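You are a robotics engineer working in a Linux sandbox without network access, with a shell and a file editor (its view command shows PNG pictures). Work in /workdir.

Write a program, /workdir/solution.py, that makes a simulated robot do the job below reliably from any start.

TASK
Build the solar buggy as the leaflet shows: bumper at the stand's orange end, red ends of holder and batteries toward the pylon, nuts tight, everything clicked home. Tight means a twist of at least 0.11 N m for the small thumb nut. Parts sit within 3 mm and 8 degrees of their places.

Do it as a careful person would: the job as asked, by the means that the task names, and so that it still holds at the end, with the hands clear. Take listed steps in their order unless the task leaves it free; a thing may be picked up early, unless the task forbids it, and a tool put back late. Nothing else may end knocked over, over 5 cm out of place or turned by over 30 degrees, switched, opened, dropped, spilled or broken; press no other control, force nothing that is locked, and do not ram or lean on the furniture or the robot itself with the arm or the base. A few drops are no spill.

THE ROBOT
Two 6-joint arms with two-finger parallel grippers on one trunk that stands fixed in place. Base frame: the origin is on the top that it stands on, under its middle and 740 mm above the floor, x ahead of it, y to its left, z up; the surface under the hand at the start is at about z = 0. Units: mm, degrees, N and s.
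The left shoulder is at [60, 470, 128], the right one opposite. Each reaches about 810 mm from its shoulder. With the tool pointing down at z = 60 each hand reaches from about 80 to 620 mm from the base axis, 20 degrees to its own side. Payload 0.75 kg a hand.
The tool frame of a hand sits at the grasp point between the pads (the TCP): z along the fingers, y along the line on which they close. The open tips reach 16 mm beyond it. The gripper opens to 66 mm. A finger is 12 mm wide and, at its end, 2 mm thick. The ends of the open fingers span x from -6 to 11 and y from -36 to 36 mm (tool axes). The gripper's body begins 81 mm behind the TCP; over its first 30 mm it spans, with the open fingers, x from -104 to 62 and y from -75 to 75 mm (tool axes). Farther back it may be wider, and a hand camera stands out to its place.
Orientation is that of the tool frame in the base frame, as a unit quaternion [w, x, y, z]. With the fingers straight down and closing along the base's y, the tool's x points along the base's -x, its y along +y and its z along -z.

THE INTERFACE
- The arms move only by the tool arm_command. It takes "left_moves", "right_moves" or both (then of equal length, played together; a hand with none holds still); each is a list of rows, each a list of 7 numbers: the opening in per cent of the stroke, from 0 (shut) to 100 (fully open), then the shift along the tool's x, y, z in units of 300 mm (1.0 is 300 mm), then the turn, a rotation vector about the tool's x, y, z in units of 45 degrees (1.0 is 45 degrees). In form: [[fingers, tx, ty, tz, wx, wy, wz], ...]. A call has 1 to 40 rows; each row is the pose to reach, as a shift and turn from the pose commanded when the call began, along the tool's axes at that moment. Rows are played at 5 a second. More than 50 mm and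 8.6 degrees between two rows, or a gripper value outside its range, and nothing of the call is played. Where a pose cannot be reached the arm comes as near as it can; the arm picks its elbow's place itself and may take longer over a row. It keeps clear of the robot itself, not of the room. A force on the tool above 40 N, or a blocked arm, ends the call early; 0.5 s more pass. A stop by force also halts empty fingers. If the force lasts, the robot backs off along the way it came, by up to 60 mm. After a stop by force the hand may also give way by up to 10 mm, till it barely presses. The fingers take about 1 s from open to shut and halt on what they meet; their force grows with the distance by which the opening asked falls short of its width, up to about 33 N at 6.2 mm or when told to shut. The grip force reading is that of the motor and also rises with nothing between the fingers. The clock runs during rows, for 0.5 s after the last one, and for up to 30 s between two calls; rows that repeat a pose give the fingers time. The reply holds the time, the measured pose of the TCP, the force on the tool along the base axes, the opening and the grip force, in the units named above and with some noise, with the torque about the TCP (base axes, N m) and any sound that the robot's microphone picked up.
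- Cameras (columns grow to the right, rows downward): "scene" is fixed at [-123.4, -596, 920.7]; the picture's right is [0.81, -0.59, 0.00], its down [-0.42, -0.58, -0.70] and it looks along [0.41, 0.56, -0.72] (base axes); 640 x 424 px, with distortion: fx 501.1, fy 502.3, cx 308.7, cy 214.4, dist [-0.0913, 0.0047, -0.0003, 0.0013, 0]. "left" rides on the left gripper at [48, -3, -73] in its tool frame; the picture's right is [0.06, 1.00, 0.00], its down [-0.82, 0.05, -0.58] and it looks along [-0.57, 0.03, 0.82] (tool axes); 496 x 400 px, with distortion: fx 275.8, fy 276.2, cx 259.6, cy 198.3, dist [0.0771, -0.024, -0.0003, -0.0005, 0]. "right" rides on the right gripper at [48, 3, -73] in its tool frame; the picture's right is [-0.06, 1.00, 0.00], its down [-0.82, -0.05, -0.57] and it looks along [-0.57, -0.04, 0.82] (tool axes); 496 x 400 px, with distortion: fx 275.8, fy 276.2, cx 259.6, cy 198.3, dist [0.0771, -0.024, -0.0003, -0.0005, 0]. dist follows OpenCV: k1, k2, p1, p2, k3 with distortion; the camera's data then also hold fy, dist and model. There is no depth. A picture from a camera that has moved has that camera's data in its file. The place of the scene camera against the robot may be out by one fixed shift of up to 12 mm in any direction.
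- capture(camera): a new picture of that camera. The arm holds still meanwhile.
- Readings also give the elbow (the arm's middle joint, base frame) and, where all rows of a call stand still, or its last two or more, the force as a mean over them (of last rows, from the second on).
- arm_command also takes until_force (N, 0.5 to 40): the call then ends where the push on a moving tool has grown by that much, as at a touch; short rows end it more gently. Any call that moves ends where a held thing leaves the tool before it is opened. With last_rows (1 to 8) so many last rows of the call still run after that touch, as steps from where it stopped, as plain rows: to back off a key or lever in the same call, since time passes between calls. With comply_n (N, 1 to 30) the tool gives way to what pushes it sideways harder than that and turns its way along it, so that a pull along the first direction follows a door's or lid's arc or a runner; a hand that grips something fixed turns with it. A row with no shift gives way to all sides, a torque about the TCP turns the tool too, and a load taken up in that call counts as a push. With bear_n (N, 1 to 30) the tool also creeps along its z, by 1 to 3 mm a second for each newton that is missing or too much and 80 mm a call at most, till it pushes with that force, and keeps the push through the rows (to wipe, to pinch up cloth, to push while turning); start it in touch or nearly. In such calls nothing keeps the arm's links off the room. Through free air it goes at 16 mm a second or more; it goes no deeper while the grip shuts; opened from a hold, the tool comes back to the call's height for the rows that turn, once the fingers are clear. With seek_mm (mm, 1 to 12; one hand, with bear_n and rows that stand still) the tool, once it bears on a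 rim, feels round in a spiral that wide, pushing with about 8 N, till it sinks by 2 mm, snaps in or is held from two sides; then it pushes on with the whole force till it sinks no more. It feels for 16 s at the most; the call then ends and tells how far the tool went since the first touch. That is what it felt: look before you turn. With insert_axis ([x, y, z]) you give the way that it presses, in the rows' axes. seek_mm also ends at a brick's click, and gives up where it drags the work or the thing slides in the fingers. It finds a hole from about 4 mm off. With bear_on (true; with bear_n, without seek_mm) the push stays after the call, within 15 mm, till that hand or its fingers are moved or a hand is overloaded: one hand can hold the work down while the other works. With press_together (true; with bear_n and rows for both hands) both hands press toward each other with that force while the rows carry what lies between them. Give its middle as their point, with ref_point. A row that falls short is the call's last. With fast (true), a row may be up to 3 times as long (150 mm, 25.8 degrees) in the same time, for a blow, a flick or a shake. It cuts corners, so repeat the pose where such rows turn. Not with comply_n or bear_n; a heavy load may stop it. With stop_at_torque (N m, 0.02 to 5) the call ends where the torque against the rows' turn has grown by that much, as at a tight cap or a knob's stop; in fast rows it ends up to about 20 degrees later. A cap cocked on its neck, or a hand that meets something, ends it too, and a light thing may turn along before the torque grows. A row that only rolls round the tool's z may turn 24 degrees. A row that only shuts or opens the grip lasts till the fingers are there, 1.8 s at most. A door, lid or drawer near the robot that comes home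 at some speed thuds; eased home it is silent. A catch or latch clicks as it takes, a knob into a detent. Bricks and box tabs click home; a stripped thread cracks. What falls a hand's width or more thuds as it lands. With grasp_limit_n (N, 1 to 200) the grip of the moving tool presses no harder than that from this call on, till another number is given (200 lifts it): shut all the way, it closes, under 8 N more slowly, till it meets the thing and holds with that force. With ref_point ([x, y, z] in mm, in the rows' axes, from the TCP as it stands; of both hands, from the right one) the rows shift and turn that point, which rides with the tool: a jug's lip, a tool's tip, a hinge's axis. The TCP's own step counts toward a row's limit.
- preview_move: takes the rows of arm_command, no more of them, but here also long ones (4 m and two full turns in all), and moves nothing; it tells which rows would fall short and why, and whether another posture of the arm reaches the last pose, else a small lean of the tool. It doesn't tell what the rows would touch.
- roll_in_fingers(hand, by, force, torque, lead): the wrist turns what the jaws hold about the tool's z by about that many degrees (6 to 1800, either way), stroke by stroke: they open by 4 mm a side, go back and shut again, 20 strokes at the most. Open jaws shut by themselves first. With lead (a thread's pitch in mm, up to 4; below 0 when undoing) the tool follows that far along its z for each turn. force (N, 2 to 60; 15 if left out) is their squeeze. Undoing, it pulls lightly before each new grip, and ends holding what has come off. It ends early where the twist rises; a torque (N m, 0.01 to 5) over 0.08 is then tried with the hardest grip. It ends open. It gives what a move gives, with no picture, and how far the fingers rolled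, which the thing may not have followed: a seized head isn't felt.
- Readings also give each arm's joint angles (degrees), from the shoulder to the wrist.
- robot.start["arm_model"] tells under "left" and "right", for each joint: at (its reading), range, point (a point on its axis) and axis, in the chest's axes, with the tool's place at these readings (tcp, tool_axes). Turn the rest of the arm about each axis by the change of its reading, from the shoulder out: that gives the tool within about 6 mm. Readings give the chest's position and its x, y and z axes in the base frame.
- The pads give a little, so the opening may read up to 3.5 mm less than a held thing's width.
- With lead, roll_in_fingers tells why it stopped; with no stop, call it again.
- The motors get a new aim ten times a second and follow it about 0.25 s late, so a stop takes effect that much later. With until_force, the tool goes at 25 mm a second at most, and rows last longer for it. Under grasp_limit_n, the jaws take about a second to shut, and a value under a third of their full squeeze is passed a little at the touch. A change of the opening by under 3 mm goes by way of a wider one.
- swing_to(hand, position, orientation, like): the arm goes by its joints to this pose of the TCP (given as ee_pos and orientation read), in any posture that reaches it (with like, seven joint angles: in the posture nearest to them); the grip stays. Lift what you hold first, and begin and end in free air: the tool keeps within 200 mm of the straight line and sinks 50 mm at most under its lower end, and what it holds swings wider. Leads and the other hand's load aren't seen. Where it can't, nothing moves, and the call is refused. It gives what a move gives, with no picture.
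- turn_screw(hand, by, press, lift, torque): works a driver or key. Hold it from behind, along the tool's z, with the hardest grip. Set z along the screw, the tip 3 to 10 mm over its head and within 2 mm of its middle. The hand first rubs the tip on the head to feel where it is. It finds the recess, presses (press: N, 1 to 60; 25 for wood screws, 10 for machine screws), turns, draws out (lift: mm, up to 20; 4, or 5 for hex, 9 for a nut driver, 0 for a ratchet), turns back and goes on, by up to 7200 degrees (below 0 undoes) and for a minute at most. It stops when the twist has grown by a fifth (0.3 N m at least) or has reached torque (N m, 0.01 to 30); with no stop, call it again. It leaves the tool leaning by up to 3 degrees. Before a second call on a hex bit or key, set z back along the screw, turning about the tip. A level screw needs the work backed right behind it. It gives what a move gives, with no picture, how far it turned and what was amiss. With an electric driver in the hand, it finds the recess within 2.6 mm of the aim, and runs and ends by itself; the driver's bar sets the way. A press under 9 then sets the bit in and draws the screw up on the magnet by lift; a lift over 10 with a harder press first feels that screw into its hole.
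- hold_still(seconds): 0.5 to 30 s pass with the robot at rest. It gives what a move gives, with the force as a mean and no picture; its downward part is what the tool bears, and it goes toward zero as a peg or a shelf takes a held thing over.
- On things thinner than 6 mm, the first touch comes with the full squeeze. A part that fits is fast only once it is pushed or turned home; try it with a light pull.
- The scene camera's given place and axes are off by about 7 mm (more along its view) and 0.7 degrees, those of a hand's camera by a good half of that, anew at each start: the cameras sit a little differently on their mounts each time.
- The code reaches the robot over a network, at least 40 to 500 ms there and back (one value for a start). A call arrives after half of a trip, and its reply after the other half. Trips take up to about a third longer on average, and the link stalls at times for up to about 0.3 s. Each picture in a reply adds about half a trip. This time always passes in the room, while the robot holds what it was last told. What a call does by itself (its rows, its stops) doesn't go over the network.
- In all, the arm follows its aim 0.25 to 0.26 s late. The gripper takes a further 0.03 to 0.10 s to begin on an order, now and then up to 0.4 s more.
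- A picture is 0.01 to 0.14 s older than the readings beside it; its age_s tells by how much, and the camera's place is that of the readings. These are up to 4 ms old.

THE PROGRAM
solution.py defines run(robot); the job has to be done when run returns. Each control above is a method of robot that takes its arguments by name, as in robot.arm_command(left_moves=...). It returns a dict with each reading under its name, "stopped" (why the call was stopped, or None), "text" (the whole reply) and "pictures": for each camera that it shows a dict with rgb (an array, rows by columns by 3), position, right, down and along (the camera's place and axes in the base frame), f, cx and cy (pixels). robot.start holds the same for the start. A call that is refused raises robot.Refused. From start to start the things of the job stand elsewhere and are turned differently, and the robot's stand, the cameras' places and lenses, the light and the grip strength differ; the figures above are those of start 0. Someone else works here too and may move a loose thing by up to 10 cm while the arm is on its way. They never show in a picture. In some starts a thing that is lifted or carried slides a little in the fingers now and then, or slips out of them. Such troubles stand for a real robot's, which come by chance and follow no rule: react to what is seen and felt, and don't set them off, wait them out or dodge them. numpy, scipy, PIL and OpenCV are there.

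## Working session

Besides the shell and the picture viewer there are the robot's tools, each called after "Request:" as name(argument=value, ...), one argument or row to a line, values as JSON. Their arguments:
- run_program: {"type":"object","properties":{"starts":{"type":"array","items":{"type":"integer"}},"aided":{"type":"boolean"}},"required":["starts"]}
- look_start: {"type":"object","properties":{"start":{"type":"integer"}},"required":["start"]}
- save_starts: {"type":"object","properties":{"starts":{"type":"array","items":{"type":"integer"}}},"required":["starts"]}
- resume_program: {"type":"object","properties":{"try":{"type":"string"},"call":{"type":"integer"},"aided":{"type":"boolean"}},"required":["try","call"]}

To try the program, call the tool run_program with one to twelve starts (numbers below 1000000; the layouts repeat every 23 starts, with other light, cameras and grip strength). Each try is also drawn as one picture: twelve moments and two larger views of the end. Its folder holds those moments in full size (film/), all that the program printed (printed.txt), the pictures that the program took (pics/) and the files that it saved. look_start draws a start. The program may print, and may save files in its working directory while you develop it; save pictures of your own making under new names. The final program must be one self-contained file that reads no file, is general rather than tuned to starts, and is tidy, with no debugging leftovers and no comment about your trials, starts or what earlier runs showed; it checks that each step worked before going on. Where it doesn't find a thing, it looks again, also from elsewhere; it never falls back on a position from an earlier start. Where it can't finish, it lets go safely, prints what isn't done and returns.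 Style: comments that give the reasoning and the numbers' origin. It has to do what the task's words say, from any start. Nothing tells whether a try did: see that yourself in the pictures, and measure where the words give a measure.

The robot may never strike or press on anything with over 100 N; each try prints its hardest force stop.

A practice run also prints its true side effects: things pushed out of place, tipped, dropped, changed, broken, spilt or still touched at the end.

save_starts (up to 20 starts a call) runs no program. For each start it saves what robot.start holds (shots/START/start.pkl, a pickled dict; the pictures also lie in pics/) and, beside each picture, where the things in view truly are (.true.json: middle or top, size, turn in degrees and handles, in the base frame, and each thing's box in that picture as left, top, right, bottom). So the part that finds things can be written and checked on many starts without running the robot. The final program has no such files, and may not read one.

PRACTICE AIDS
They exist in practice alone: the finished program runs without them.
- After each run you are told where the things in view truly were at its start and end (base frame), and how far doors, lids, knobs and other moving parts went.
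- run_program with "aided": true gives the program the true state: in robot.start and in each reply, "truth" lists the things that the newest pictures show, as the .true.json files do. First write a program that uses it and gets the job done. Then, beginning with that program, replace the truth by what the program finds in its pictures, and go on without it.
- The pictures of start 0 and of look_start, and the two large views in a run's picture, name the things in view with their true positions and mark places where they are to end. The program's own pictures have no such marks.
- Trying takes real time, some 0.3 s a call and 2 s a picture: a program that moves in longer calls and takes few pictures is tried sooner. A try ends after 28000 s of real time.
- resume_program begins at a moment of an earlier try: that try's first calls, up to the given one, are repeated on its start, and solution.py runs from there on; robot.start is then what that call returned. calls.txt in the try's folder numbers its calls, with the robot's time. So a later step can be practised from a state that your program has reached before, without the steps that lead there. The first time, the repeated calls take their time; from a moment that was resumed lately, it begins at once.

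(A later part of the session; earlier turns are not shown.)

```bash
cd /workdir; cat src/c_parts.py
```

```text
# --------------------------------------------------------------------- parts
# Sizes in mm, measured from close pictures of the kit. Each part's origin is the
# middle of its underside, with x toward the bumper once it is built in.

# A finger is a wedge: rows of (z, x from, x to, thickness) in the tool frame.
FINGER = [(16, -1.4, 8.6, 2), (-20, -14.4, 16, 17.5), (-48, -25.3, 30.7, 23), (-66, -30.3, 34.7, 24)]


class Rest:
    """A way to lie on the table. From one that isn't stable, the part falls upright."""

    def __init__(self, t, stable=True):
        self.pose, self.stable, self.tilt = t, stable, angle_between(t[:3, 2], UP)


class Kind:
    """colours: the paints that tell it apart, the plainest first. symmetry: the least turn about its z that leaves it
    the same (0: any). raised: how high it is laid out. rolls: the axis of a part that may lie rolled by any angle."""

    def __init__(self, name, pieces, colours, symmetry, count=1, raised=0.0, rolls=None):
        self.name, self.solid, self.colours, self.count = name, Solid(pieces), colours.split(), count
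        self.pieces, self.symmetry = pieces, symmetry
        self.rests = [Rest(np.eye(4))]
        self.laid_out = Rest(shift(z=raised)) if raised else self.rests[0]
        self.twins = [spin("z", angle) for angle in range(0, 360, symmetry or 360)]
        self.axis = "z" if symmetry == 0 else rolls

    def may_lie(self, downs, stable=True):
        """Adds rests with these directions downward; the stable ones lie on the hull's largest face that way."""
        hull = ConvexHull(self.solid.corners)
        corners = hull.points[hull.simplices]
        areas = np.linalg.norm(np.cross(corners[:, 1] - corners[:, 0], corners[:, 2] - corners[:, 0]), axis=1)
        for down in downs:
            if stable:
                down = hull.equations[np.argmax(areas * (hull.equations[:, :3] @ down > 0.95)), :3]
            tipped = tipping(down, -UP)
            x, y, _ = apply(tipped, self.solid.middle)
            self.rests.append(Rest(shift(-x, -y, -apply(tipped, hull.points)[:, 2].min()) @ tipped, stable))

    def rolled(self, degrees):
        """A turn about the axis of a round part."""
        through = self.solid.middle * [0, 0, 1]
        return pose(through) @ spin(self.axis, degrees) @ pose(-through)

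    def nearest_twin(self, t, reference):
        """Of the poses that look like t, the one nearest the reference."""
        options = [t @ twin for twin in self.twins]
        if self.axis:
            i, j = np.roll([1, 2, 0], -"xyz".index(self.axis))[:2]
            offs = [option[:3, :3].T @ reference[:3, :3] for option in options]
            options = [option @ self.rolled(math.atan2(r[j, i] - r[i, j], r[i, i] + r[j, j]) / DEG)
                       for option, r in zip(options, offs)]
        return max(options, key=lambda option: (option[:3, :3] * reference[:3, :3]).sum())


def pocket(x, half_x, half_y, top):
    """Its rim is bevelled inside, which leads a part in from about 1.5 mm off."""
    walls = [piece for thick, z in ((2.1, top - 1.4), (0.9, top))
             for piece in mirrored(box((half_x - thick, half_x), half_y, (DECK, z), "teal"), "x")
             + mirrored(box(half_x - thick, (half_y - thick, half_y), (DECK, z), "teal"), "y")]
    return moved(walls, shift(x))


DECK, BLOCK_TOP, POST_TOP, STAND_TOP = 3.9, 17.9, 55.0, 20.0
FRONT_AXLE, REAR_AXLE, BUMPER_PEGS, SWITCH_POCKET, PYLON_POCKET, BAY, POST = 85.5, -96.5, 107.4, 60.2, -68.6, -2.6, 42.0

AXLE_BLOCKS = (mirrored(box((3.2, 11.9), (20, 28), (DECK, BLOCK_TOP), "teal") + box((0, 3.2), (20, 28), (DECK, 9), "teal"), "xy")
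               + rod("z", (8, 24), (BLOCK_TOP, 23.4), 1.8, "teal") + rod("z", (-8, -24), (BLOCK_TOP, 23.4), 1.8, "teal"))
CHASSIS = Kind("chassis", (
    box(116, 29, (0, DECK), "teal") + box((100.1, 114.4), 28.1, (DECK, DECK + 0.04), "orange")
    + mirrored(rod("z", (BUMPER_PEGS, 16), (DECK, 13.2), 2.3, "teal") + box((BAY - 33.7, BAY + 33.7), (26.3, 29), (DECK, 11.7), "teal")
               + box((-56, 51.8), (8.8, 11.3), (DECK, DECK + 0.04), "orange"), "y")
    + moved(AXLE_BLOCKS, shift(FRONT_AXLE)) + moved(AXLE_BLOCKS, shift(REAR_AXLE))
    + pocket(SWITCH_POCKET, 8.5, 13.7, 9.3) + pocket(PYLON_POCKET, 12.6, 14.8, 11.7)
    + moved(mirrored(rod("z", (20, 0), (DECK, 11.3), 2.3, "teal") + rod("z", (POST, 0), (DECK, 42), 2.5, "teal")
                     + rod("z", (POST, 0), (42, POST_TOP), 2.5, "steel"), "x"), shift(BAY))), "teal orange", 360)


def stand_end(sign, paint):
    return (box((sign * 117.4, sign * 119.5), 32.5, (STAND_TOP, 25.8), paint)
            + mirrored(box((sign * 60, sign * 117.4), (30.5, 32.5), (STAND_TOP, 25.8), paint), "y")
            + box((sign * 119.5, sign * 132.4), 7.8, (0, 2), "steel"))


STAND = Kind("stand", box((-119.5, 90.4), 32.5, (0, STAND_TOP), "wood") + box((90.4, 119.5), 32.5, (0, STAND_TOP), "orange")
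             + stand_end(1, "orange") + stand_end(-1, "grey"), "wood orange", 360)
WHEEL = 21.6
AXLE = Kind("axle", moved(rod("y", (0, 0), 17.9, 6, "yellow") + rod("y", (0, 0), 35.9, 1.5, "steel") + mirrored(
    rod("y", (0, 0), (35.9, 45.4), WHEEL, "black") + rod("y", (0, 0), (35.85, 45.45), 15, "yellow"), "y"),
    shift(z=WHEEL)), "yellow black", 180, count=2, rolls="y")
KEEPER = Kind("keeper", box(12, 28, (0, 10), "blue") + bore(8, 24, 10, 2.1) + bore(-8, -24, 10, 2.1), "blue", 180, count=2)
BUMPER = Kind("bumper", box(7, 28, (0, 14), "orange") + mirrored(bore(0, 16, 14, 2.6), "y"), "orange", 180)
SWITCH = Kind("switch", box(5.9, 10.9, (0, 14.9), "black") + box(4, 7, (14.9, 17.7), "red"), "red black", 180)
HOLDER = Kind("holder", (
    box(29.4, 25, (0, 2.2), "black") + mirrored(box((13.2, 29.4), 7.5, (2.2, 9.1), "black") + bore(20, 0, 9.1, 2.9), "x")
    + mirrored(box((13.1, 29.4), (23, 25), (2.2, 9.1), "black") + box((26, 29.4), (7.5, 23), (2.2, 9.1), "black"), "xy")
    + mirrored(box((26, 29.4), (7.5, 22.6), (9.1, 17.7), "black") + box((-29.4, -26), (7.5, 22.6), (9.1, 17.7), "red")
               + box((-22.2, -13.8), (13.9, 16.3), (2.2, 2.24), "white") + box((-19.2, -16.8), (10.9, 19.3), (2.2, 2.24), "white"), "y")),
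    "black red", 360)
BATTERY = Kind("battery", (
    rod("x", (0, 7), (-15.1, 25.2), 7, "green") + rod("x", (0, 7), (-23.7, -15.1), 7, "red") + rod("x", (0, 7), (-24.1, -23.7), 6.7, "green")
    + rod("x", (0, 7), (25.2, 25.24), 6.8, "steel") + rod("x", (0, 7), (-24.14, -24.1), 4.3, "steel")
    + rod("x", (0, 7), (-25.1, -24.1), 2.5, "steel")), "green red", 360, count=2, rolls="x")
SPACER = Kind("spacer", rod("z", (0, 0), (0, 36), 7, "pink") + bore(0, 0, 36, 2.9), "pink", 0, count=2)
PANEL = Kind("panel", (
    box(52, 27.9, (0, 3.5), "black") + mirrored(bore(POST, 0, 3.5, 3), "x") + box(33.6, 25.2, (3.5, 3.65), "cell")
    + mirrored(box((7.7, 9.3), (1, 24), (3.65, 3.7), "white") + box((24.8, 26.4), (1, 24), (3.65, 3.7), "white"), "xy")),
    "cell", 180, raised=12.0)
NUT = Kind("nut", rod("z", (0, 0), (0, 3.2), 4.5, "orange") + rod("z", (0, 0), (3.2, 13.1), 10.3, "orange") + bore(0, 0, 13.1, 2.8),
           "orange", 0, count=2)
PYLON = Kind("pylon", (
    box(9.9, 11.9, (0, 9.6), "white") + box(6.6, 7.7, (9.6, 57.7), "white") + box(15.8, 14, (57.7, 60.3), "white")
    + mirrored(box((6.5, 15.8), (10.7, 14), (60.3, 65.5), "white") + box((13.1, 15.8), (5.7, 10.7), (60.3, 67), "white"), "xy")),
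    "white", 180)


def motor_body(span, paint):
    return box(span, 6.6, (0, 15), paint) + mirrored(rod("x", (2.4, 7.5), span, 7.5, paint), "y")


MOTOR = Kind("motor", (
    motor_body((-12.4, 7.6), "slate") + motor_body((7.6, 12.4), "black") + box((12.4, 14.8), 4.3, (2.7, 12.3), "black")
    + rod("x", (0, 7.5), (-14.3, -12.4), 3, "slate") + rod("x", (0, 7.5), (-17, -14.3), 3, "brass")
    + rod("x", (0, 7.5), (-23.9, -17), 0.95, "white") + mirrored(box((-5, 1.7), (1.7, 4.1), (15, 15.04), "hole"), "y")), "slate black", 360)
CLIP = Kind("clip", box(5.9, 13.5, (15.5, 18.4), "yellow") + mirrored(box(5.9, (10.5, 13.5), (0, 15.5), "yellow"), "y"), "yellow", 180)


def petal(rim, middle):
    """A twisted blade: narrow strips along its rim, and a disc that fills it."""
    pieces = moved(rod("z", (0, 0), 0.5, 11, "purple"), pose(middle, turn([0.22, 0.1, 0])))
    for a, b in zip(np.array(rim), np.array(rim[1:])):
        along, normal = unit(b - a), unit(np.cross(b - a, middle - a))
        pieces += box((0, np.linalg.norm(b - a)), (0, 6.5), 0.5, "purple", pose(a, np.c_[along, np.cross(normal, along), normal]))
    return pieces


PETAL = petal([(9.7, 2, 5.5), (32.8, 5.3, 1.2), (34.1, 9.8, 2), (31.7, 20, 4.7), (27, 28.5, 6.7), (20.3, 34.3, 7.9),
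               (13.6, 35.9, 8.2), (8.4, 32.6, 8.3), (4.7, 25.4, 8.4), (1.6, 10.4, 7.8)], np.array([17.5, 18, 6.2]))
PROPELLER = Kind("propeller", rod("z", (0, 0), (0, 9), 10.5, "purple") + rod("z", (0, 0), (9, 12), 6.5, "purple")
                 + [piece for k in range(4) for piece in moved(PETAL, spin("z", 90 * k))], "purple", 90)

ON_END, ON_SIDE, UPSIDE_DOWN = [(1, 0, 0), (-1, 0, 0)], [(0, 1, 0), (0, -1, 0)], [(0, 0, 1)]
HUB_PINCH = 28  # the heading at which the propeller's blades leave most of the hub's wall free
KEEPER.may_lie(ON_END + UPSIDE_DOWN)
BUMPER.may_lie(ON_END)
SWITCH.may_lie(ON_END + ON_SIDE + UPSIDE_DOWN)
HOLDER.may_lie(ON_END + UPSIDE_DOWN)
SPACER.may_lie(ON_END)
NUT.may_lie(ON_END + UPSIDE_DOWN)
PYLON.may_lie(ON_END + ON_SIDE)
CLIP.may_lie(ON_END + ON_SIDE + UPSIDE_DOWN)
PANEL.may_lie(UPSIDE_DOWN)
# Flat things can't stand on edge; they are turned over by leaning them 12 degrees past it.
PANEL.may_lie([spin("y", tilt)[:3, :3] @ -UP for tilt in (78, -78)], stable=False)
PROPELLER.may_lie([(spin("z", HUB_PINCH + 90 * k) @ spin("y", 78))[:3, :3] @ -UP for k in range(4)], stable=False)

# Large and plain ones first: what they cover can't be mistaken for a later one.
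PARTS = [CHASSIS, AXLE, PANEL, PROPELLER, KEEPER, HOLDER, BATTERY, BUMPER, SPACER, NUT, CLIP, SWITCH, PYLON, MOTOR]
LEAFLET_LEAN = 63.0


def leaflet(width):
    """The leaning sheet, its foot plate and room for a prop between them, from the middle of its front edge."""
    lean = spin("y", -LEAFLET_LEAN)
    return Kind("leaflet", box((0, 330), width / 2, (-8, 0), "print", lean) + box((0, 190), width / 2, (0, 3), "print")
                + box((0, 330), width / 2 - 70, (-130, -8), "print", lean), "paper", 360)
```

```bash
cd /workdir; cat src/d_vision.py src/e_arm.py
```

```text
# -------------------------------------------------------------------- vision
# A thing is located by laying the edges of its solid on the edges in a hand
# camera's picture. All results are relative to that camera, so they don't
# suffer from the arm's own errors.


# Ranges of hue (degrees), vividness and brightness that the paints took in many lights.
COLOUR_RANGES = {
    "teal": ((190, 230), (0.25, 2), (20, 220)), "wood": ((55, 85), (0.13, 0.45), (90, 300)),
    "blue": ((238, 268), (0.33, 2), (25, 220)), "cell": ((236, 268), (0.16, 0.55), (25, 110)),
    "green": ((125, 180), (0.14, 2), (25, 230)), "orange": ((40, 62), (0.42, 2), (35, 240)),
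    "pink": ((-8, 26), (0.17, 0.5), (40, 240)), "red": ((20, 39), (0.38, 2), (25, 200)),
    "slate": ((222, 272), (0.055, 0.17), (45, 175)), "yellow": ((64, 92), (0.45, 2), (35, 230)),
    "purple": ((280, 325), (0.25, 2), (15, 190)), "black": ((0, 360), (0, 0.14), (0, 78)),
    "shaded black": ((0, 360), (0, 0.14), (0, 38)), "white": ((0, 360), (0, 0.09), (0, 400)), "table": ((0, 360), (0, 0.04), (62, 400)),
}


def finger_corners(gap, side):
    return np.array([(x, side * (gap / 2 + y), z) for z, x0, x1, thick in FINGER
                     for x in (x0, x1) for y in (0, thick)])


class View:
    """One picture, white balanced, with the fingers masked out."""

    def __init__(self, picture, gains, tool_in_camera, gap):
        self.focal = np.array([picture["f"], picture.get("fy", picture["f"])])
        self.centre = np.array([picture["cx"], picture["cy"]])
        self.lens = np.array(picture.get("dist", [0] * 5), float)
        rgb = picture["rgb"].astype(np.float32) * np.float32(gains)
        self.free = np.ones(rgb.shape[:2], np.uint8)
        for side in (-1, 1) if gap is not None else ():
            corners = self.pixels(apply(tool_in_camera, finger_corners(gap, side)))
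            cv2.fillConvexPoly(self.free, cv2.convexHull(corners.round().astype(np.int32)), 0)
        self.free = cv2.erode(self.free, np.ones((7, 7), np.uint8), borderValue=0)
        features = rgb @ TO_FEATURES.T
        few = features[::4, ::4][self.free[::4, ::4] > 0]
        grey = np.hypot(few[:, 1], few[:, 2]) < 0.1 * few[:, 0]
        level = np.percentile(few[grey, 0] if grey.sum() > 100 else few[:, 0], 75)
        self.features = features * np.float32(PAINTS["table"][0] / level)
        self._slopes, self._masks = {}, {}

    def matches(self, paint):
        """Mask of the pixels that could show this paint."""
        if paint not in self._masks:
            light, a, b = cv2.split(cv2.GaussianBlur(self.features, (0, 0), 1.5 if paint == "table" else 0.7))
            hue, vividness = np.degrees(np.arctan2(b, a)), np.hypot(a, b) / (light + 12)
            (hue_from, hue_to), (dull, vivid), (dark, bright) = COLOUR_RANGES[paint]
            if paint == "white":  # it differs from the grey table only by being brighter than its surroundings
                dark = 1.13 * cv2.medianBlur(np.clip(light, 0, 255).astype(np.uint8), 61)
            self._masks[paint] = (((hue - hue_from) % 360 <= hue_to - hue_from) & (vividness >= dull) & (vividness <= vivid)
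                                  & (light >= dark) & (light <= bright) & (self.free > 0))
        return self._masks[paint]

    def pixels(self, points):
        flat = points[..., :2] / np.maximum(points[..., 2:], 1.0)
        x, y = flat[..., 0], flat[..., 1]
        k1, k2, p1, p2, _ = self.lens
        r2 = np.minimum(x * x + y * y, 2.0)
        bent = flat * (1 + k1 * r2 + k2 * r2 * r2)[..., None]
        bent += np.stack([2 * p1 * x * y + p2 * (r2 + 2 * x * x), p1 * (r2 + 2 * y * y) + 2 * p2 * x * y], -1)
        return bent * self.focal + self.centre

    def rays(self, pixels):
        flat = (np.reshape(pixels, (-1, 1, 2)) - self.centre) / self.focal
        flat = cv2.undistortPoints(flat.astype(float), np.eye(3), self.lens)[:, 0]
        return unit(np.c_[flat, np.ones(len(flat))])

    @staticmethod
    def read(image, pixels):
        grid = np.float32(pixels).reshape(len(pixels), -1, 2)
        return cv2.remap(image, grid, None, cv2.INTER_LINEAR).reshape(pixels.shape[:-1] + image.shape[2:])

    @staticmethod
    def lies_on(mask, pixels):
        u, v = (np.clip(pixels[..., k] + 0.5, 0, mask.shape[1 - k] - 1).astype(int) for k in (0, 1))
        return mask[v, u] > 0

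    def is_free(self, pixels):
        return self.lies_on(self.free, pixels)

    def slopes(self, blur):
        """Gradients of the features to the right and downward, per pixel."""
        if blur not in self._slopes:
            smooth = cv2.GaussianBlur(self.features, (0, 0), blur)
            self._slopes[blur] = [cv2.Scharr(smooth, -1, *d, scale=1 / 32) * self.free[..., None]
                                  for d in ((1, 0), (0, 1))]
        return self._slopes[blur]

    def level_edges(self):
        """Ridges along the edges that run across the picture, whatever their colour and contrast."""
        slope = np.linalg.norm(self.slopes(0.6)[1], axis=2)
        slope /= slope + 4
        return slope - cv2.blur(slope, (1, 7))


def cast(scene, rays):
    """First hits of the camera's rays on a list of (solid, pose in the camera)."""
    depth = np.full(len(rays), np.inf)
    paint, normal, owner = np.zeros(len(rays), int), np.zeros((len(rays), 3)), np.full(len(rays), -1)
    for k, (solid, t) in enumerate(scene):
        middle = apply(t, solid.middle)
        near = np.flatnonzero((rays @ middle) ** 2 >= middle @ middle - solid.radius ** 2)
        if len(near):
            d, p, n = solid.cast(inverse(t)[:3, 3], rays[near] @ t[:3, :3])
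            closer = d < depth[near]
            near = near[closer]
            depth[near], paint[near], normal[near], owner[near] = d[closer], p[closer], n[closer] @ t[:3, :3].T, k
    return depth, paint, normal, owner


class Outline:
    """Short runs of edge that should show in a picture, and the step in colour across each."""

    def __init__(self, view, points, tangents, contrast, t):
        self.view, self.points, self.tangents, self.contrast = view, points, tangents, contrast
        self.place(t)

    def place(self, t):
        seen = apply(t, self.points)
        self.pixels = self.view.pixels(seen)
        along = self.view.pixels(seen + 0.1 * self.tangents @ t[:3, :3].T) - self.pixels
        self.normals = unit(along[..., ::-1] * [-1, 1])

    @classmethod
    def of(cls, view, solid, t, others=(), spacing=3.0):
        eye = inverse(t)[:3, 3]
        distance = max(np.linalg.norm(solid.middle - eye) - 0.3 * solid.radius, 60)
        step = 2 ** (round(2 * math.log2(spacing * distance / view.focal[0])) / 2)
        points, tangents = (v.reshape(-1, 3, 3) for v in solid.edges(eye, step))
        out = cls(view, points, tangents, np.zeros((len(points), 3)), t)
        sight = unit(points[:, 1] - eye)
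        out.keep(view.is_free(out.pixels).all(1) & (apply(t, points[:, 1])[:, 2] > 20)
                 & (np.abs((sight * tangents[:, 1]).sum(1)) < 0.97))
        if not len(out.points):
            return out
        # Two rays just beside each run tell whether it is hidden and what lies on its sides.
        sides = out.pixels[:, 1, None] + out.normals[:, 1, None] * np.array([[-0.6], [0.6]])
        rays = view.rays(sides)
        depth, paint, normal, owner = (v.reshape(len(sides), 2, -1) for v in cast([(solid, t), *others], rays))
        own = np.linalg.norm(out.points[:, 1] - eye, axis=1)
        behind = (depth[..., 0] - own[:, None]) / (own[:, None] / view.focal[0])
        slack = 1.2 + 1.5 / np.maximum(np.abs((rays.reshape(normal.shape) * normal).sum(2)), 0.1)
        visible = (behind > -slack).all(1) & ((behind < slack) & (owner[..., 0] == 0)).any(1)
        # The purple propeller is smooth: the creases between its pieces aren't real.
        creased = ((normal[:, 0] * normal[:, 1]).sum(1) < 0.8) & (paint[:, 0, 0] != PAINT_INDEX["purple"])
        differs = (paint[:, 0, 0] != paint[:, 1, 0]) | creased
        out.contrast = PAINT_FEATURES[paint[:, 1, 0]] - PAINT_FEATURES[paint[:, 0, 0]]
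        out.keep(visible & (differs | (behind > slack + 4).any(1)))
        return out

    def keep(self, chosen):
        for name in ("points", "tangents", "contrast", "pixels", "normals"):
            setattr(self, name, getattr(self, name)[chosen])

    def response(self, offsets, blur):
        """How well the picture's gradient answers each run when moved by (run, offset, 2) pixels."""
        where = self.pixels[:, :, None] + offsets[:, None]
        slope = sum((self.view.read(image, where) * np.float32(self.normals[:, :, None, k, None])).mean(1)
                    for k, image in enumerate(self.view.slopes(blur)))
        colour = np.linalg.norm(self.contrast[:, 1:], axis=1)[:, None]
        hue_step = (slope[..., 1:] * self.contrast[:, None, 1:]).sum(2) / np.maximum(colour, 1)
        # Shading can turn round all but the large steps in brightness.
        light = np.where(np.abs(self.contrast[:, :1]) > 75, slope[..., 0] * np.sign(self.contrast[:, :1]),
                         np.abs(slope[..., 0]))
        coloured = hue_step + np.minimum(0.5 * np.abs(slope[..., 0]), np.maximum(hue_step, 0))
        return np.maximum(np.where(colour > 25, coloured, light), 0)

    def weights(self):
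        """Edges between different paints show in any light; creases may not."""
        return np.where(np.abs(self.contrast).max(1) > 25, 1.0, 0.45)

    def best_shift(self, reach):
        """The shift of the whole outline, in pixels, that lays it on most edges; and its score."""
        grid = np.linspace(-1, 1, 2 * max(1, math.ceil(reach / 1.7)) + 1) * reach
        offsets = np.stack(np.meshgrid(grid, grid), -1).reshape(-1, 2)
        offsets = offsets[np.linalg.norm(offsets, axis=1) <= 1.1 * reach]
        answer = self.response(np.broadcast_to(offsets, (len(self.points),) + offsets.shape), 1.2)
        score = self.weights() @ (answer / (answer + 3)) / self.weights().sum()
        score -= 0.02 * (offsets ** 2).sum(1) / reach ** 2
        return offsets[score.argmax()], score.max()

    def candidates(self, reach):
        """Edges found along each run's normal: offsets in pixels and strengths from 0 to 1."""
        steps = np.arange(-reach, reach + 0.1, 0.5)
        answer = self.response(self.normals[:, 1, None] * steps[:, None], 0.6)
        before, middle, after = answer[:, :-2], answer[:, 1:-1], answer[:, 2:]
        peak = (middle > before) & (middle >= after)
        offsets = steps[1:-1] + 0.25 * (before - after) / np.minimum(before - 2 * middle + after, -1e-6) * peak
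        strength = middle ** 2 / (middle ** 2 + 6) * (middle / (answer.max(1, keepdims=True) + 1e-6)) ** 0.5
        return offsets, strength * peak

    def jacobian(self, t):
        """Pixels along each run's normal per twist of the thing."""
        point = self.points[:, 1]
        seen = apply(t, point)
        scaled = self.normals[:, 1] * self.view.focal / seen[:, 2:]
        push = np.c_[scaled, -(scaled * seen[:, :2]).sum(1) / seen[:, 2]] @ t[:3, :3]
        return np.c_[push, np.cross(point, push)]


class Fit:
    """A pose in the camera, what the picture alone knows of it, and how well it fits (0 to 1)."""

    def __init__(self, t, information=np.zeros((6, 6)), quality=0.0, runs=0):
        self.pose, self.information, self.quality, self.runs = t, information, quality, runs
        self.likeness = quality


def align(outline, t, prior, covariance, widths):
    """Weighted least squares onto the nearest edges, with a capture width that shrinks."""
    stiffness = np.linalg.inv(covariance)
    outline.place(t)
    offsets, strength = outline.candidates(2 * widths[0] + 1)
    start = outline.pixels[:, 1], outline.normals[:, 1]
    for width in widths:
        miss = offsets - ((outline.pixels[:, 1] - start[0]) * start[1]).sum(1)[:, None]
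        near = strength * np.exp(-0.5 * (miss / width) ** 2)
        total = near.sum(1)
        weight = outline.weights() * total / (total + 0.25)
        # Errors along one edge go together, so many runs count for less than their number.
        weight /= 0.5 ** 2 * max(1.0, weight.sum() / 40)
        rows = outline.jacobian(t)
        # Edges are seen about 0.12 mm out of place, so a thing's size tells its distance only so well.
        outward = outline.points[:, 1] - outline.points[:, 1].mean(0)
        swell = (rows[:, :3] * outward).sum(1) * 0.12 / (np.sqrt((outward ** 2).sum(1).mean()) + 1e-6)
        weighted = rows.T * weight - np.outer(rows.T @ (weight * swell), weight * swell) / (1 + weight @ swell ** 2)
        information, pull = weighted @ rows, weighted @ ((near * miss).sum(1) / (total + 1e-9))
        t = twisted(t, np.linalg.solve(information + stiffness, pull + stiffness @ twist_between(t, prior)))
        outline.place(t)
    quality = outline.weights() @ near.max(1) / outline.weights().sum()
    return Fit(t, information, quality, len(near))


def slid(outline, t, covariance, reach):
    """The likeliest change of pose that slides the outline onto the most edges within reach pixels."""
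    wanted = outline.normals[:, 1] @ outline.best_shift(reach)[0]
    rows = outline.jacobian(t)
    weighted = rows.T * 8 / len(rows)
    return twisted(t, np.linalg.solve(weighted @ rows + np.linalg.inv(covariance), weighted @ wanted))


def fit(view, solid, guess, covariance, reach=6.0, others=(), prior=None):
    """Locates a solid whose picture lies within reach pixels of the guess."""
    t, prior = guess, guess if prior is None else prior
    if reach > 2:
        outline = Outline.of(view, solid, t, others, 3.0)
        outline.keep(slice(None, None, 1 + len(outline.points) // 150))
        if len(outline.points) < 5:
            return Fit(guess)
        t = slid(outline, t, covariance, reach)
    for widths in ((2.5, 2.5, 2, 2, 1.5, 1.5), (1.3, 1.1, 1, 0.9, 0.9)):
        outline = Outline.of(view, solid, t, others, 3.0 if widths[0] > 2 else 2.0)
        if len(outline.points) < 5:
            return Fit(guess)
        found = align(outline, t, prior, covariance, widths)
        t = found.pose
    return found


def fit_from_afar(view, solid, guess, covariance, reach):
    """For large things with many look-alike edges: the strong ones are matched first."""
    def strong_edges(t):
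        outline = Outline.of(view, solid, t)
        outline.keep(outline.weights() > 0.9)
        outline.keep(slice(None, None, 1 + len(outline.points) // 150))
        return outline
    outline = strong_edges(guess)
    if len(outline.points) < 10:
        return Fit(guess)
    t = align(outline, slid(outline, guess, covariance, reach), guess, covariance, (7, 7, 6, 5, 4, 3)).pose
    return fit(view, solid, t, covariance, 0, prior=guess)


def finger_outline(view, gap, tool_in_camera):
    """The edges of both fingers that stand against the background: outer, tip and inner."""
    points, tangents = [], []
    for side in (-1, 1):
        for a, b, runs in (((15.6, 17.0, -19), (8.8, 2.4, 15), 10), ((7.6, 0, 16), (-0.4, 0, 16), 3),
< truncated lines 283-292 >
...te balance from the grey table, and the camera's true place on the hand from the fingers."""
    colours = np.concatenate([p["rgb"][:140:3, ::3].reshape(-1, 3) for p in pictures]).astype(float) + 1
    colours = colours[colours.mean(1) > np.percentile(colours.mean(1), 30)]
    gains = 1 / np.median(colours / colours.mean(1)[:, None], 0)
    # Only the fingers stay in place from picture to picture, so only they stay sharp.
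    blend = dict(pictures[0], rgb=np.percentile([p["rgb"] for p in pictures], 70, axis=0))
    view, given = View(blend, gains, None, None), inverse(given_mount)
    fits = []
    for depth in (-12, -8, -4, 0, 4, 8, 12):
        t = shift(z=depth) @ given
        outline = finger_outline(view, gap, t)
        t = shift(*outline.best_shift(30)[0] * t[2, 3] / view.focal) @ t
        for widths in ((6, 6, 5, 4, 3), (2, 1.5, 1, 1, 0.9)):
            found = align(outline, t, given, spread(6, 0.3), widths)
            t = found.pose
        fits.append(found)
    best = max(fits, key=lambda f: f.quality)
    return gains, inverse(best.pose), best.quality


# ---------------------------------------------------------------------- arms

JOINTS = [0, 1, 3, 4, 5, 6]  # the third of the seven listed joints is rigid
DOWN = spin("y", 180)
STROKE = 66.0
STIFFNESS = np.array([2900, 3500, 5500, 1200, 4200, 1500])  # N mm a degree, from pressing on the table


class Trouble(Exception):
    """A step went wrong in a way that a fresh attempt may cure."""


class Arm:
    """Moves one arm to true poses, making up for its encoder offsets and its friction."""

    # What the cameras calibrate: six joint zeros, then twists of the foot and of the tool.
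    ERROR_SIZES = np.r_[np.array([1.2, 1.0, 1.0, 3.0, 2.0, 3.0]) * DEG,
                        0.7, 0.7, 1.5, np.array([0.3, 0.3, 0.1]) * DEG,
                        0.7, 0.7, 1.0, np.array([0.25, 0.25, 0.3]) * DEG]

    def __init__(self, robot, name):
        self.robot, self.name = robot, name
        self.side = 1 if name == "left" else -1
        start, model = robot.start, robot.start["arm_model"][name]
        chest = pose(start["chest position"], np.array(start["chest axes"]).T)
        self.zero = np.array(model["at"])[JOINTS] * DEG
        self.limits = np.array(model["range"])[JOINTS] * DEG
        self.points = apply(chest, np.array(model["point"])[JOINTS])
        self.axes = unit(np.array(model["axis"])[JOINTS] @ chest[:3, :3].T)
        self.home = chest @ pose(model["tcp"], Rotation.from_matrix(np.array(model["tool_axes"]).T).as_matrix())
        self.foot = pose(self.points[1])
        self._home_angles, (hinge, forearm, along) = self._angles(self.home)
        self._senses = np.sign((self.axes * [(0, 0, 1), hinge, hinge, forearm, hinge, along]).sum(1))
        self.errors = np.zeros(18)
        self.opening = STROKE
        self.take(start)
        given = start["pictures"][name]
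        axes = Rotation.from_matrix(np.array([given["right"], given["down"], given["along"]], float).T).as_matrix()
        self.mount, self.gains = inverse(self.chain(self.q)[0]) @ pose(given["position"], axes), np.ones(3)
        self.sounds = ""
        self.assume_at_rest()

    def chain(self, q):
        """Pose of the tool as the motors see it, and its twist per radian of each joint."""
        t, points, axes = np.eye(4), [], []
        for point, axis, angle in zip(self.points, self.axes, q - self.zero):
            points.append(apply(t, point))
            axes.append(t[:3, :3] @ axis)
            r = turn(axis * angle)
            t = t @ pose(point - r @ point, r)
        t = t @ self.home
        return t, np.vstack([(np.cross(axes, t[:3, 3] - points) @ t[:3, :3]).T, (axes @ t[:3, :3]).T])

    def _invert(self, target, q):
        for _ in range(40):
            t, rows = self.chain(q)
            step = np.linalg.lstsq(rows, twist_between(t, target), rcond=None)[0]
            q = q + step * min(1.0, 0.5 / (np.abs(step).max() + 1e-12))
            if np.abs(step).max() < 1e-4:
                return q
        return None

    def _foot_error(self):
        return twisted(self.foot, self.errors[6:12]) @ inverse(self.foot)

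    def tool(self, q=None):
        """The true pose of the tool."""
        q = self.q if q is None else q
        return twisted(self._foot_error() @ self.chain(q + self.errors[:6])[0], self.errors[12:])

    def error_rows(self, q):
        """Twist of the tool per calibration number."""
        t, rows = self.chain(q + self.errors[:6])
        return np.hstack([rows, carry_twist(inverse(self.foot) @ t), np.eye(6)])

    def _angles(self, tools):
        """Joint angles in closed form (elbow up, wrist unflipped), each in its own sense and from its own zero."""
        wrist = tools[..., :3, :3] @ apply(inverse(self.home), self.points[4]) + tools[..., :3, 3] - self.points[1]
        upper, fore = np.linalg.norm(self.points[2] - self.points[1]), np.linalg.norm(self.points[4] - self.points[2])
        swing, span = np.arctan2(wrist[..., 1], wrist[..., 0]), np.linalg.norm(wrist, axis=-1)
        bend = np.arccos(np.clip((span ** 2 - upper ** 2 - fore ** 2) / (2 * upper * fore), -1, 1))
        rise = np.arcsin(wrist[..., 2] / span) + np.arctan2(fore * np.sin(bend), upper + fore * np.cos(bend))
        hinge = np.stack([-np.sin(swing), np.cos(swing), 0 * swing], -1)
        forearm = np.stack([np.cos(swing) * np.cos(rise - bend), np.sin(swing) * np.cos(rise - bend), np.sin(rise - bend)], -1)
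        under, y, z = np.cross(hinge, forearm), tools[..., :3, 1], tools[..., :3, 2]
        twist = np.arctan2((z * hinge).sum(-1), (z * under).sum(-1))
        pivot = np.cos(twist)[..., None] * hinge - np.sin(twist)[..., None] * under
        roll = np.arctan2((np.cross(pivot, y) * z).sum(-1), (pivot * y).sum(-1))
        angles = np.stack([swing, -rise, bend, twist, np.arccos(np.clip((z * forearm).sum(-1), -1, 1)), roll], -1)
        return angles, (hinge, forearm, z)

    def roughly(self, targets):
        """Joint readings for one pose or many, good to about a degree."""
        angles = self._angles(inverse(self._foot_error()) @ targets)[0]
        q = self.zero + self._senses * (angles - self._home_angles) - self.errors[:6]
        return (q + math.pi) % (2 * math.pi) - math.pi

    def solve(self, target, near=None):
        """Joint readings that truly give this pose, or None."""
        wanted = inverse(self._foot_error()) @ target @ inverse(twisted(np.eye(4), self.errors[12:]))
        q = self._invert(wanted, (self.roughly(target) if near is None else near) + self.errors[:6])
        return None if q is None else q - self.errors[:6]

    def margin(self, q):
        """Degrees to the nearest joint limit. A nearly straight elbow or wrist counts as one."""
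        if q is None:
            return -1.0
        low = np.maximum(self.limits[:, 0], np.array([-180, -180, 14, -140, 10, -180]) * DEG)
        high = np.minimum(self.limits[:, 1], np.array([180, 180, 150, 140, 180, 180]) * DEG)
        return np.minimum(q - low, high - q).min(-1) / DEG - 4

    def take(self, reply):
        """Keeps the readings. Joint angles come in steps of 0.1 degree; the pose reading refines them."""
        w, x, y, z = reply[self.name + "_orientation"]
        read = pose(reply[self.name + "_ee_pos"], Rotation.from_quat([x, y, z, w]).as_matrix())
        rough = np.array(reply[self.name + "_joint angles"])[JOINTS] * DEG
        t, rows = self.chain(rough)
        weighted = rows.T @ np.linalg.inv(spread(0.1, 0.06))
        self.q = rough + np.linalg.solve(weighted @ rows + np.eye(6) / (0.03 * DEG) ** 2,
                                         weighted @ twist_between(t, read))
        self.gap = reply[self.name + "_finger_gap"]
        self.force = np.array(reply[self.name + "_force"])

    def lead(self, q, sliding):
        """How far each joint's command runs ahead of it while it slides forward (+1) or back (-1).

        Measured on the free arm: the shoulder's friction and sag grow with the reach."""
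        reach = np.linalg.norm((self.chain(q)[0][:3, 3] - self.points[1])[:2]) / 500
        friction = np.array([0.11, 0.1 + 0.8 * reach, 0.3, 0.12, 0.08, 0.17])
        return (np.array([0, -1.1 * reach, -0.4, 0, 0, 0]) + friction * sliding) * DEG

    def assume_at_rest(self):
        """After the robot has moved the command by itself, it is taken to balance the arm."""
        self.sliding = np.zeros(6)
        self.aim = self.q + self.lead(self.q, self.sliding)

    def send(self, targets, **options):
        """One call. The targets are poses relative to the commanded pose at its start."""
        rows = [[100 * self.opening / STROKE, *t[:3, 3] / 300, *rotvec(t) / (45 * DEG)] for t in targets]
        reply = self.robot.arm_command(**{self.name + "_moves": [[float(v) for v in row] for row in rows]}, **options)
        self.take(reply)
        self.sounds += str(reply.get("heard") or "")
        if reply["stopped"]:  # a stop sets the command to the measured pose
            self.sliding, self.aim = np.zeros(6), self.q.copy()
        return reply

    def play(self, path, rest=2, touching=False, **options):
        """Runs through joint positions, one a row, taking up each joint's friction where it turns round."""
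        path, last = list(path) + [path[-1]] * rest, self.q
        while True:
            base, targets = inverse(self.chain(self.aim)[0]), [np.eye(4)]
            while path and len(targets) <= 36:
                q = path.pop(0)
                turned = np.abs(q - last) > 0.1 * DEG
                self.sliding, last = np.where(turned, np.sign(q - last), self.sliding), np.where(turned, q, last)
                self.aim = q + self.lead(q, self.sliding)
                step = twist_between(targets[-1], base @ self.chain(self.aim)[0])
                # A row may span 50 mm and 8.6 degrees.
                parts = 1 + int(max(np.linalg.norm(step[:3]) / 48, np.linalg.norm(step[3:]) / (8.4 * DEG)))
                targets += [twisted(targets[-1], step * (k + 1) / parts) for k in range(parts)]
            reply = self.send(targets[1:41], **options)
            if reply["stopped"]:
                raise Trouble(reply["stopped"])
            if not path:
                if not touching:
                    self.aim = self.q + np.clip(self.aim - self.q, self.lead(self.q, -1.5), self.lead(self.q, 1.5))
                return

    def glide(self, q, **options):
        """To a joint position, easing in and out so that the soft joints don't overshoot."""
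        marks = [self.chain(self.q + (q - self.q) * k / 4)[0] for k in range(5)]
        steps = np.array([twist_between(a, b) for a, b in zip(marks, marks[1:])])
        length = max(np.linalg.norm(steps[:, :3], axis=1).sum() / 40, np.linalg.norm(steps[:, 3:], axis=1).sum() / (7.5 * DEG))
        self.play([self.q + (q - self.q) * share for share in eased(length)], **options)

    def straight(self, start, target, speed):
        """Joint positions along a straight way to a true pose, up to speed mm apart."""
        here = self.tool(start)
        whole = twist_between(here, target)
        path = [start]
        for share in eased(max(np.linalg.norm(whole[:3]) / speed, np.linalg.norm(whole[3:]) / (6 * DEG))):
            path.append(self.solve(twisted(here, whole * share), path[-1]))
            if path[-1] is None or self.margin(path[-1]) < min(-3.0, self.margin(start) - 0.5):
                raise Trouble("a straight move leaves the %s arm's reach" % self.name)
        return path[1:]

    def line(self, target, speed=20.0, **options):
        self.play(self.straight(self.q, target, speed), **options)

    def settle(self, target, way=(0, 0, -1), within=0.4, tries=6):
        """Comes to rest at the target, heading along way.

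        The joints stick and slip, so small corrections miss. Each one is therefore made with a
        run-up that has all joints sliding in the same sense every time."""
        goal = self.solve(target, self.q)
        back = self.solve(shift(*-8 * np.array(way)) @ target, self.q)
        if goal is None or back is None:
            raise Trouble("a pose is beyond the %s arm's reach" % self.name)
        sense = np.where(np.abs(goal - back) > 0.15 * DEG, np.sign(goal - back), 1)
        run_up = sense * np.maximum(np.abs(goal - back), np.array([0.4, 0.4, 0.6, 0.5, 0.6, 0.6]) * DEG)
        for attempt in range(tries):
            start = [self.q + (goal - run_up - self.q) * share for share in (0.5, 1, 1)]
            self.play(start + [goal - run_up * share for share in (0.75, 0.5, 0.3, 0.15, 0.05, 0)])
            expected = self.q + self.lead(self.q, sense)
            self.aim += (expected - self.aim) * (1.0, 0.7, 0.5)[min(attempt, 2)]
            off = self.tool()[:3, 3] - target[:3, 3]
            along = off @ way
            if np.linalg.norm(off - along * np.array(way)) < within * (1 + 0.15 * attempt) and abs(along) < 1.5:
                return

    def bend(self, force):
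        """By how much the command has to lead each joint to press with a force (base frame)."""
        t, rows = self.chain(self.q)
        return rows[:3].T @ (force @ t[:3, :3]) / STIFFNESS * DEG

    def push(self, force):
        """Presses on what the tool touches. A command that merely lay deeper would push sideways too."""
        bend = self.bend(force)
        self.play([self.q + bend * share for share in (0.4, 0.55, 0.7, 0.85, 1)], rest=3, touching=True)

    def relax(self):
        """Takes the push off, so that the hand stays where it is when it lets go."""
        self.sliding = np.zeros(6)
        self.play([self.q], rest=1)

    def seek(self, force, way, reach):
        """Feels so many mm around for a hole while it pushes along way (base frame)."""
        self.send([np.eye(4)] * 12, bear_n=force, seek_mm=reach, insert_axis=[float(v) for v in way @ self.tool()[:3, :3]])
        self.assume_at_rest()
        self.aim += self.bend(-self.force)

    def wrist(self):
        """The last joint's angle in degrees, counted about the tool's z."""
        return self._senses[5] * self.q[5] / DEG

    def roll(self, angle, rate, **options):
        """Turns the last joint alone to such an angle, by up to rate degrees a row. Tells whether it was stopped."""
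        by = angle - self._senses[5] * self.aim[5] / DEG
        rows = math.ceil(abs(by) / rate + 1e-6)
        self.aim[5] = self._senses[5] * angle * DEG
        return bool(self.send([spin("z", by * (k + 1) / rows) for k in range(rows)], **options)["stopped"])

    def grip(self, opening, **options):
        self.opening = float(np.clip(opening, 0, STROKE))
        return self.send([np.eye(4)] * 3, **options)


def eased(length):
    """Shares of a way that is so many full rows long, with slower rows at both ends."""
    count = math.ceil(length + 2)
    speeds = np.minimum(np.minimum(np.arange(1, count + 1) / 2, np.arange(count, 0, -1) / 3), 1)
    return np.cumsum(speeds) / speeds.sum()
```

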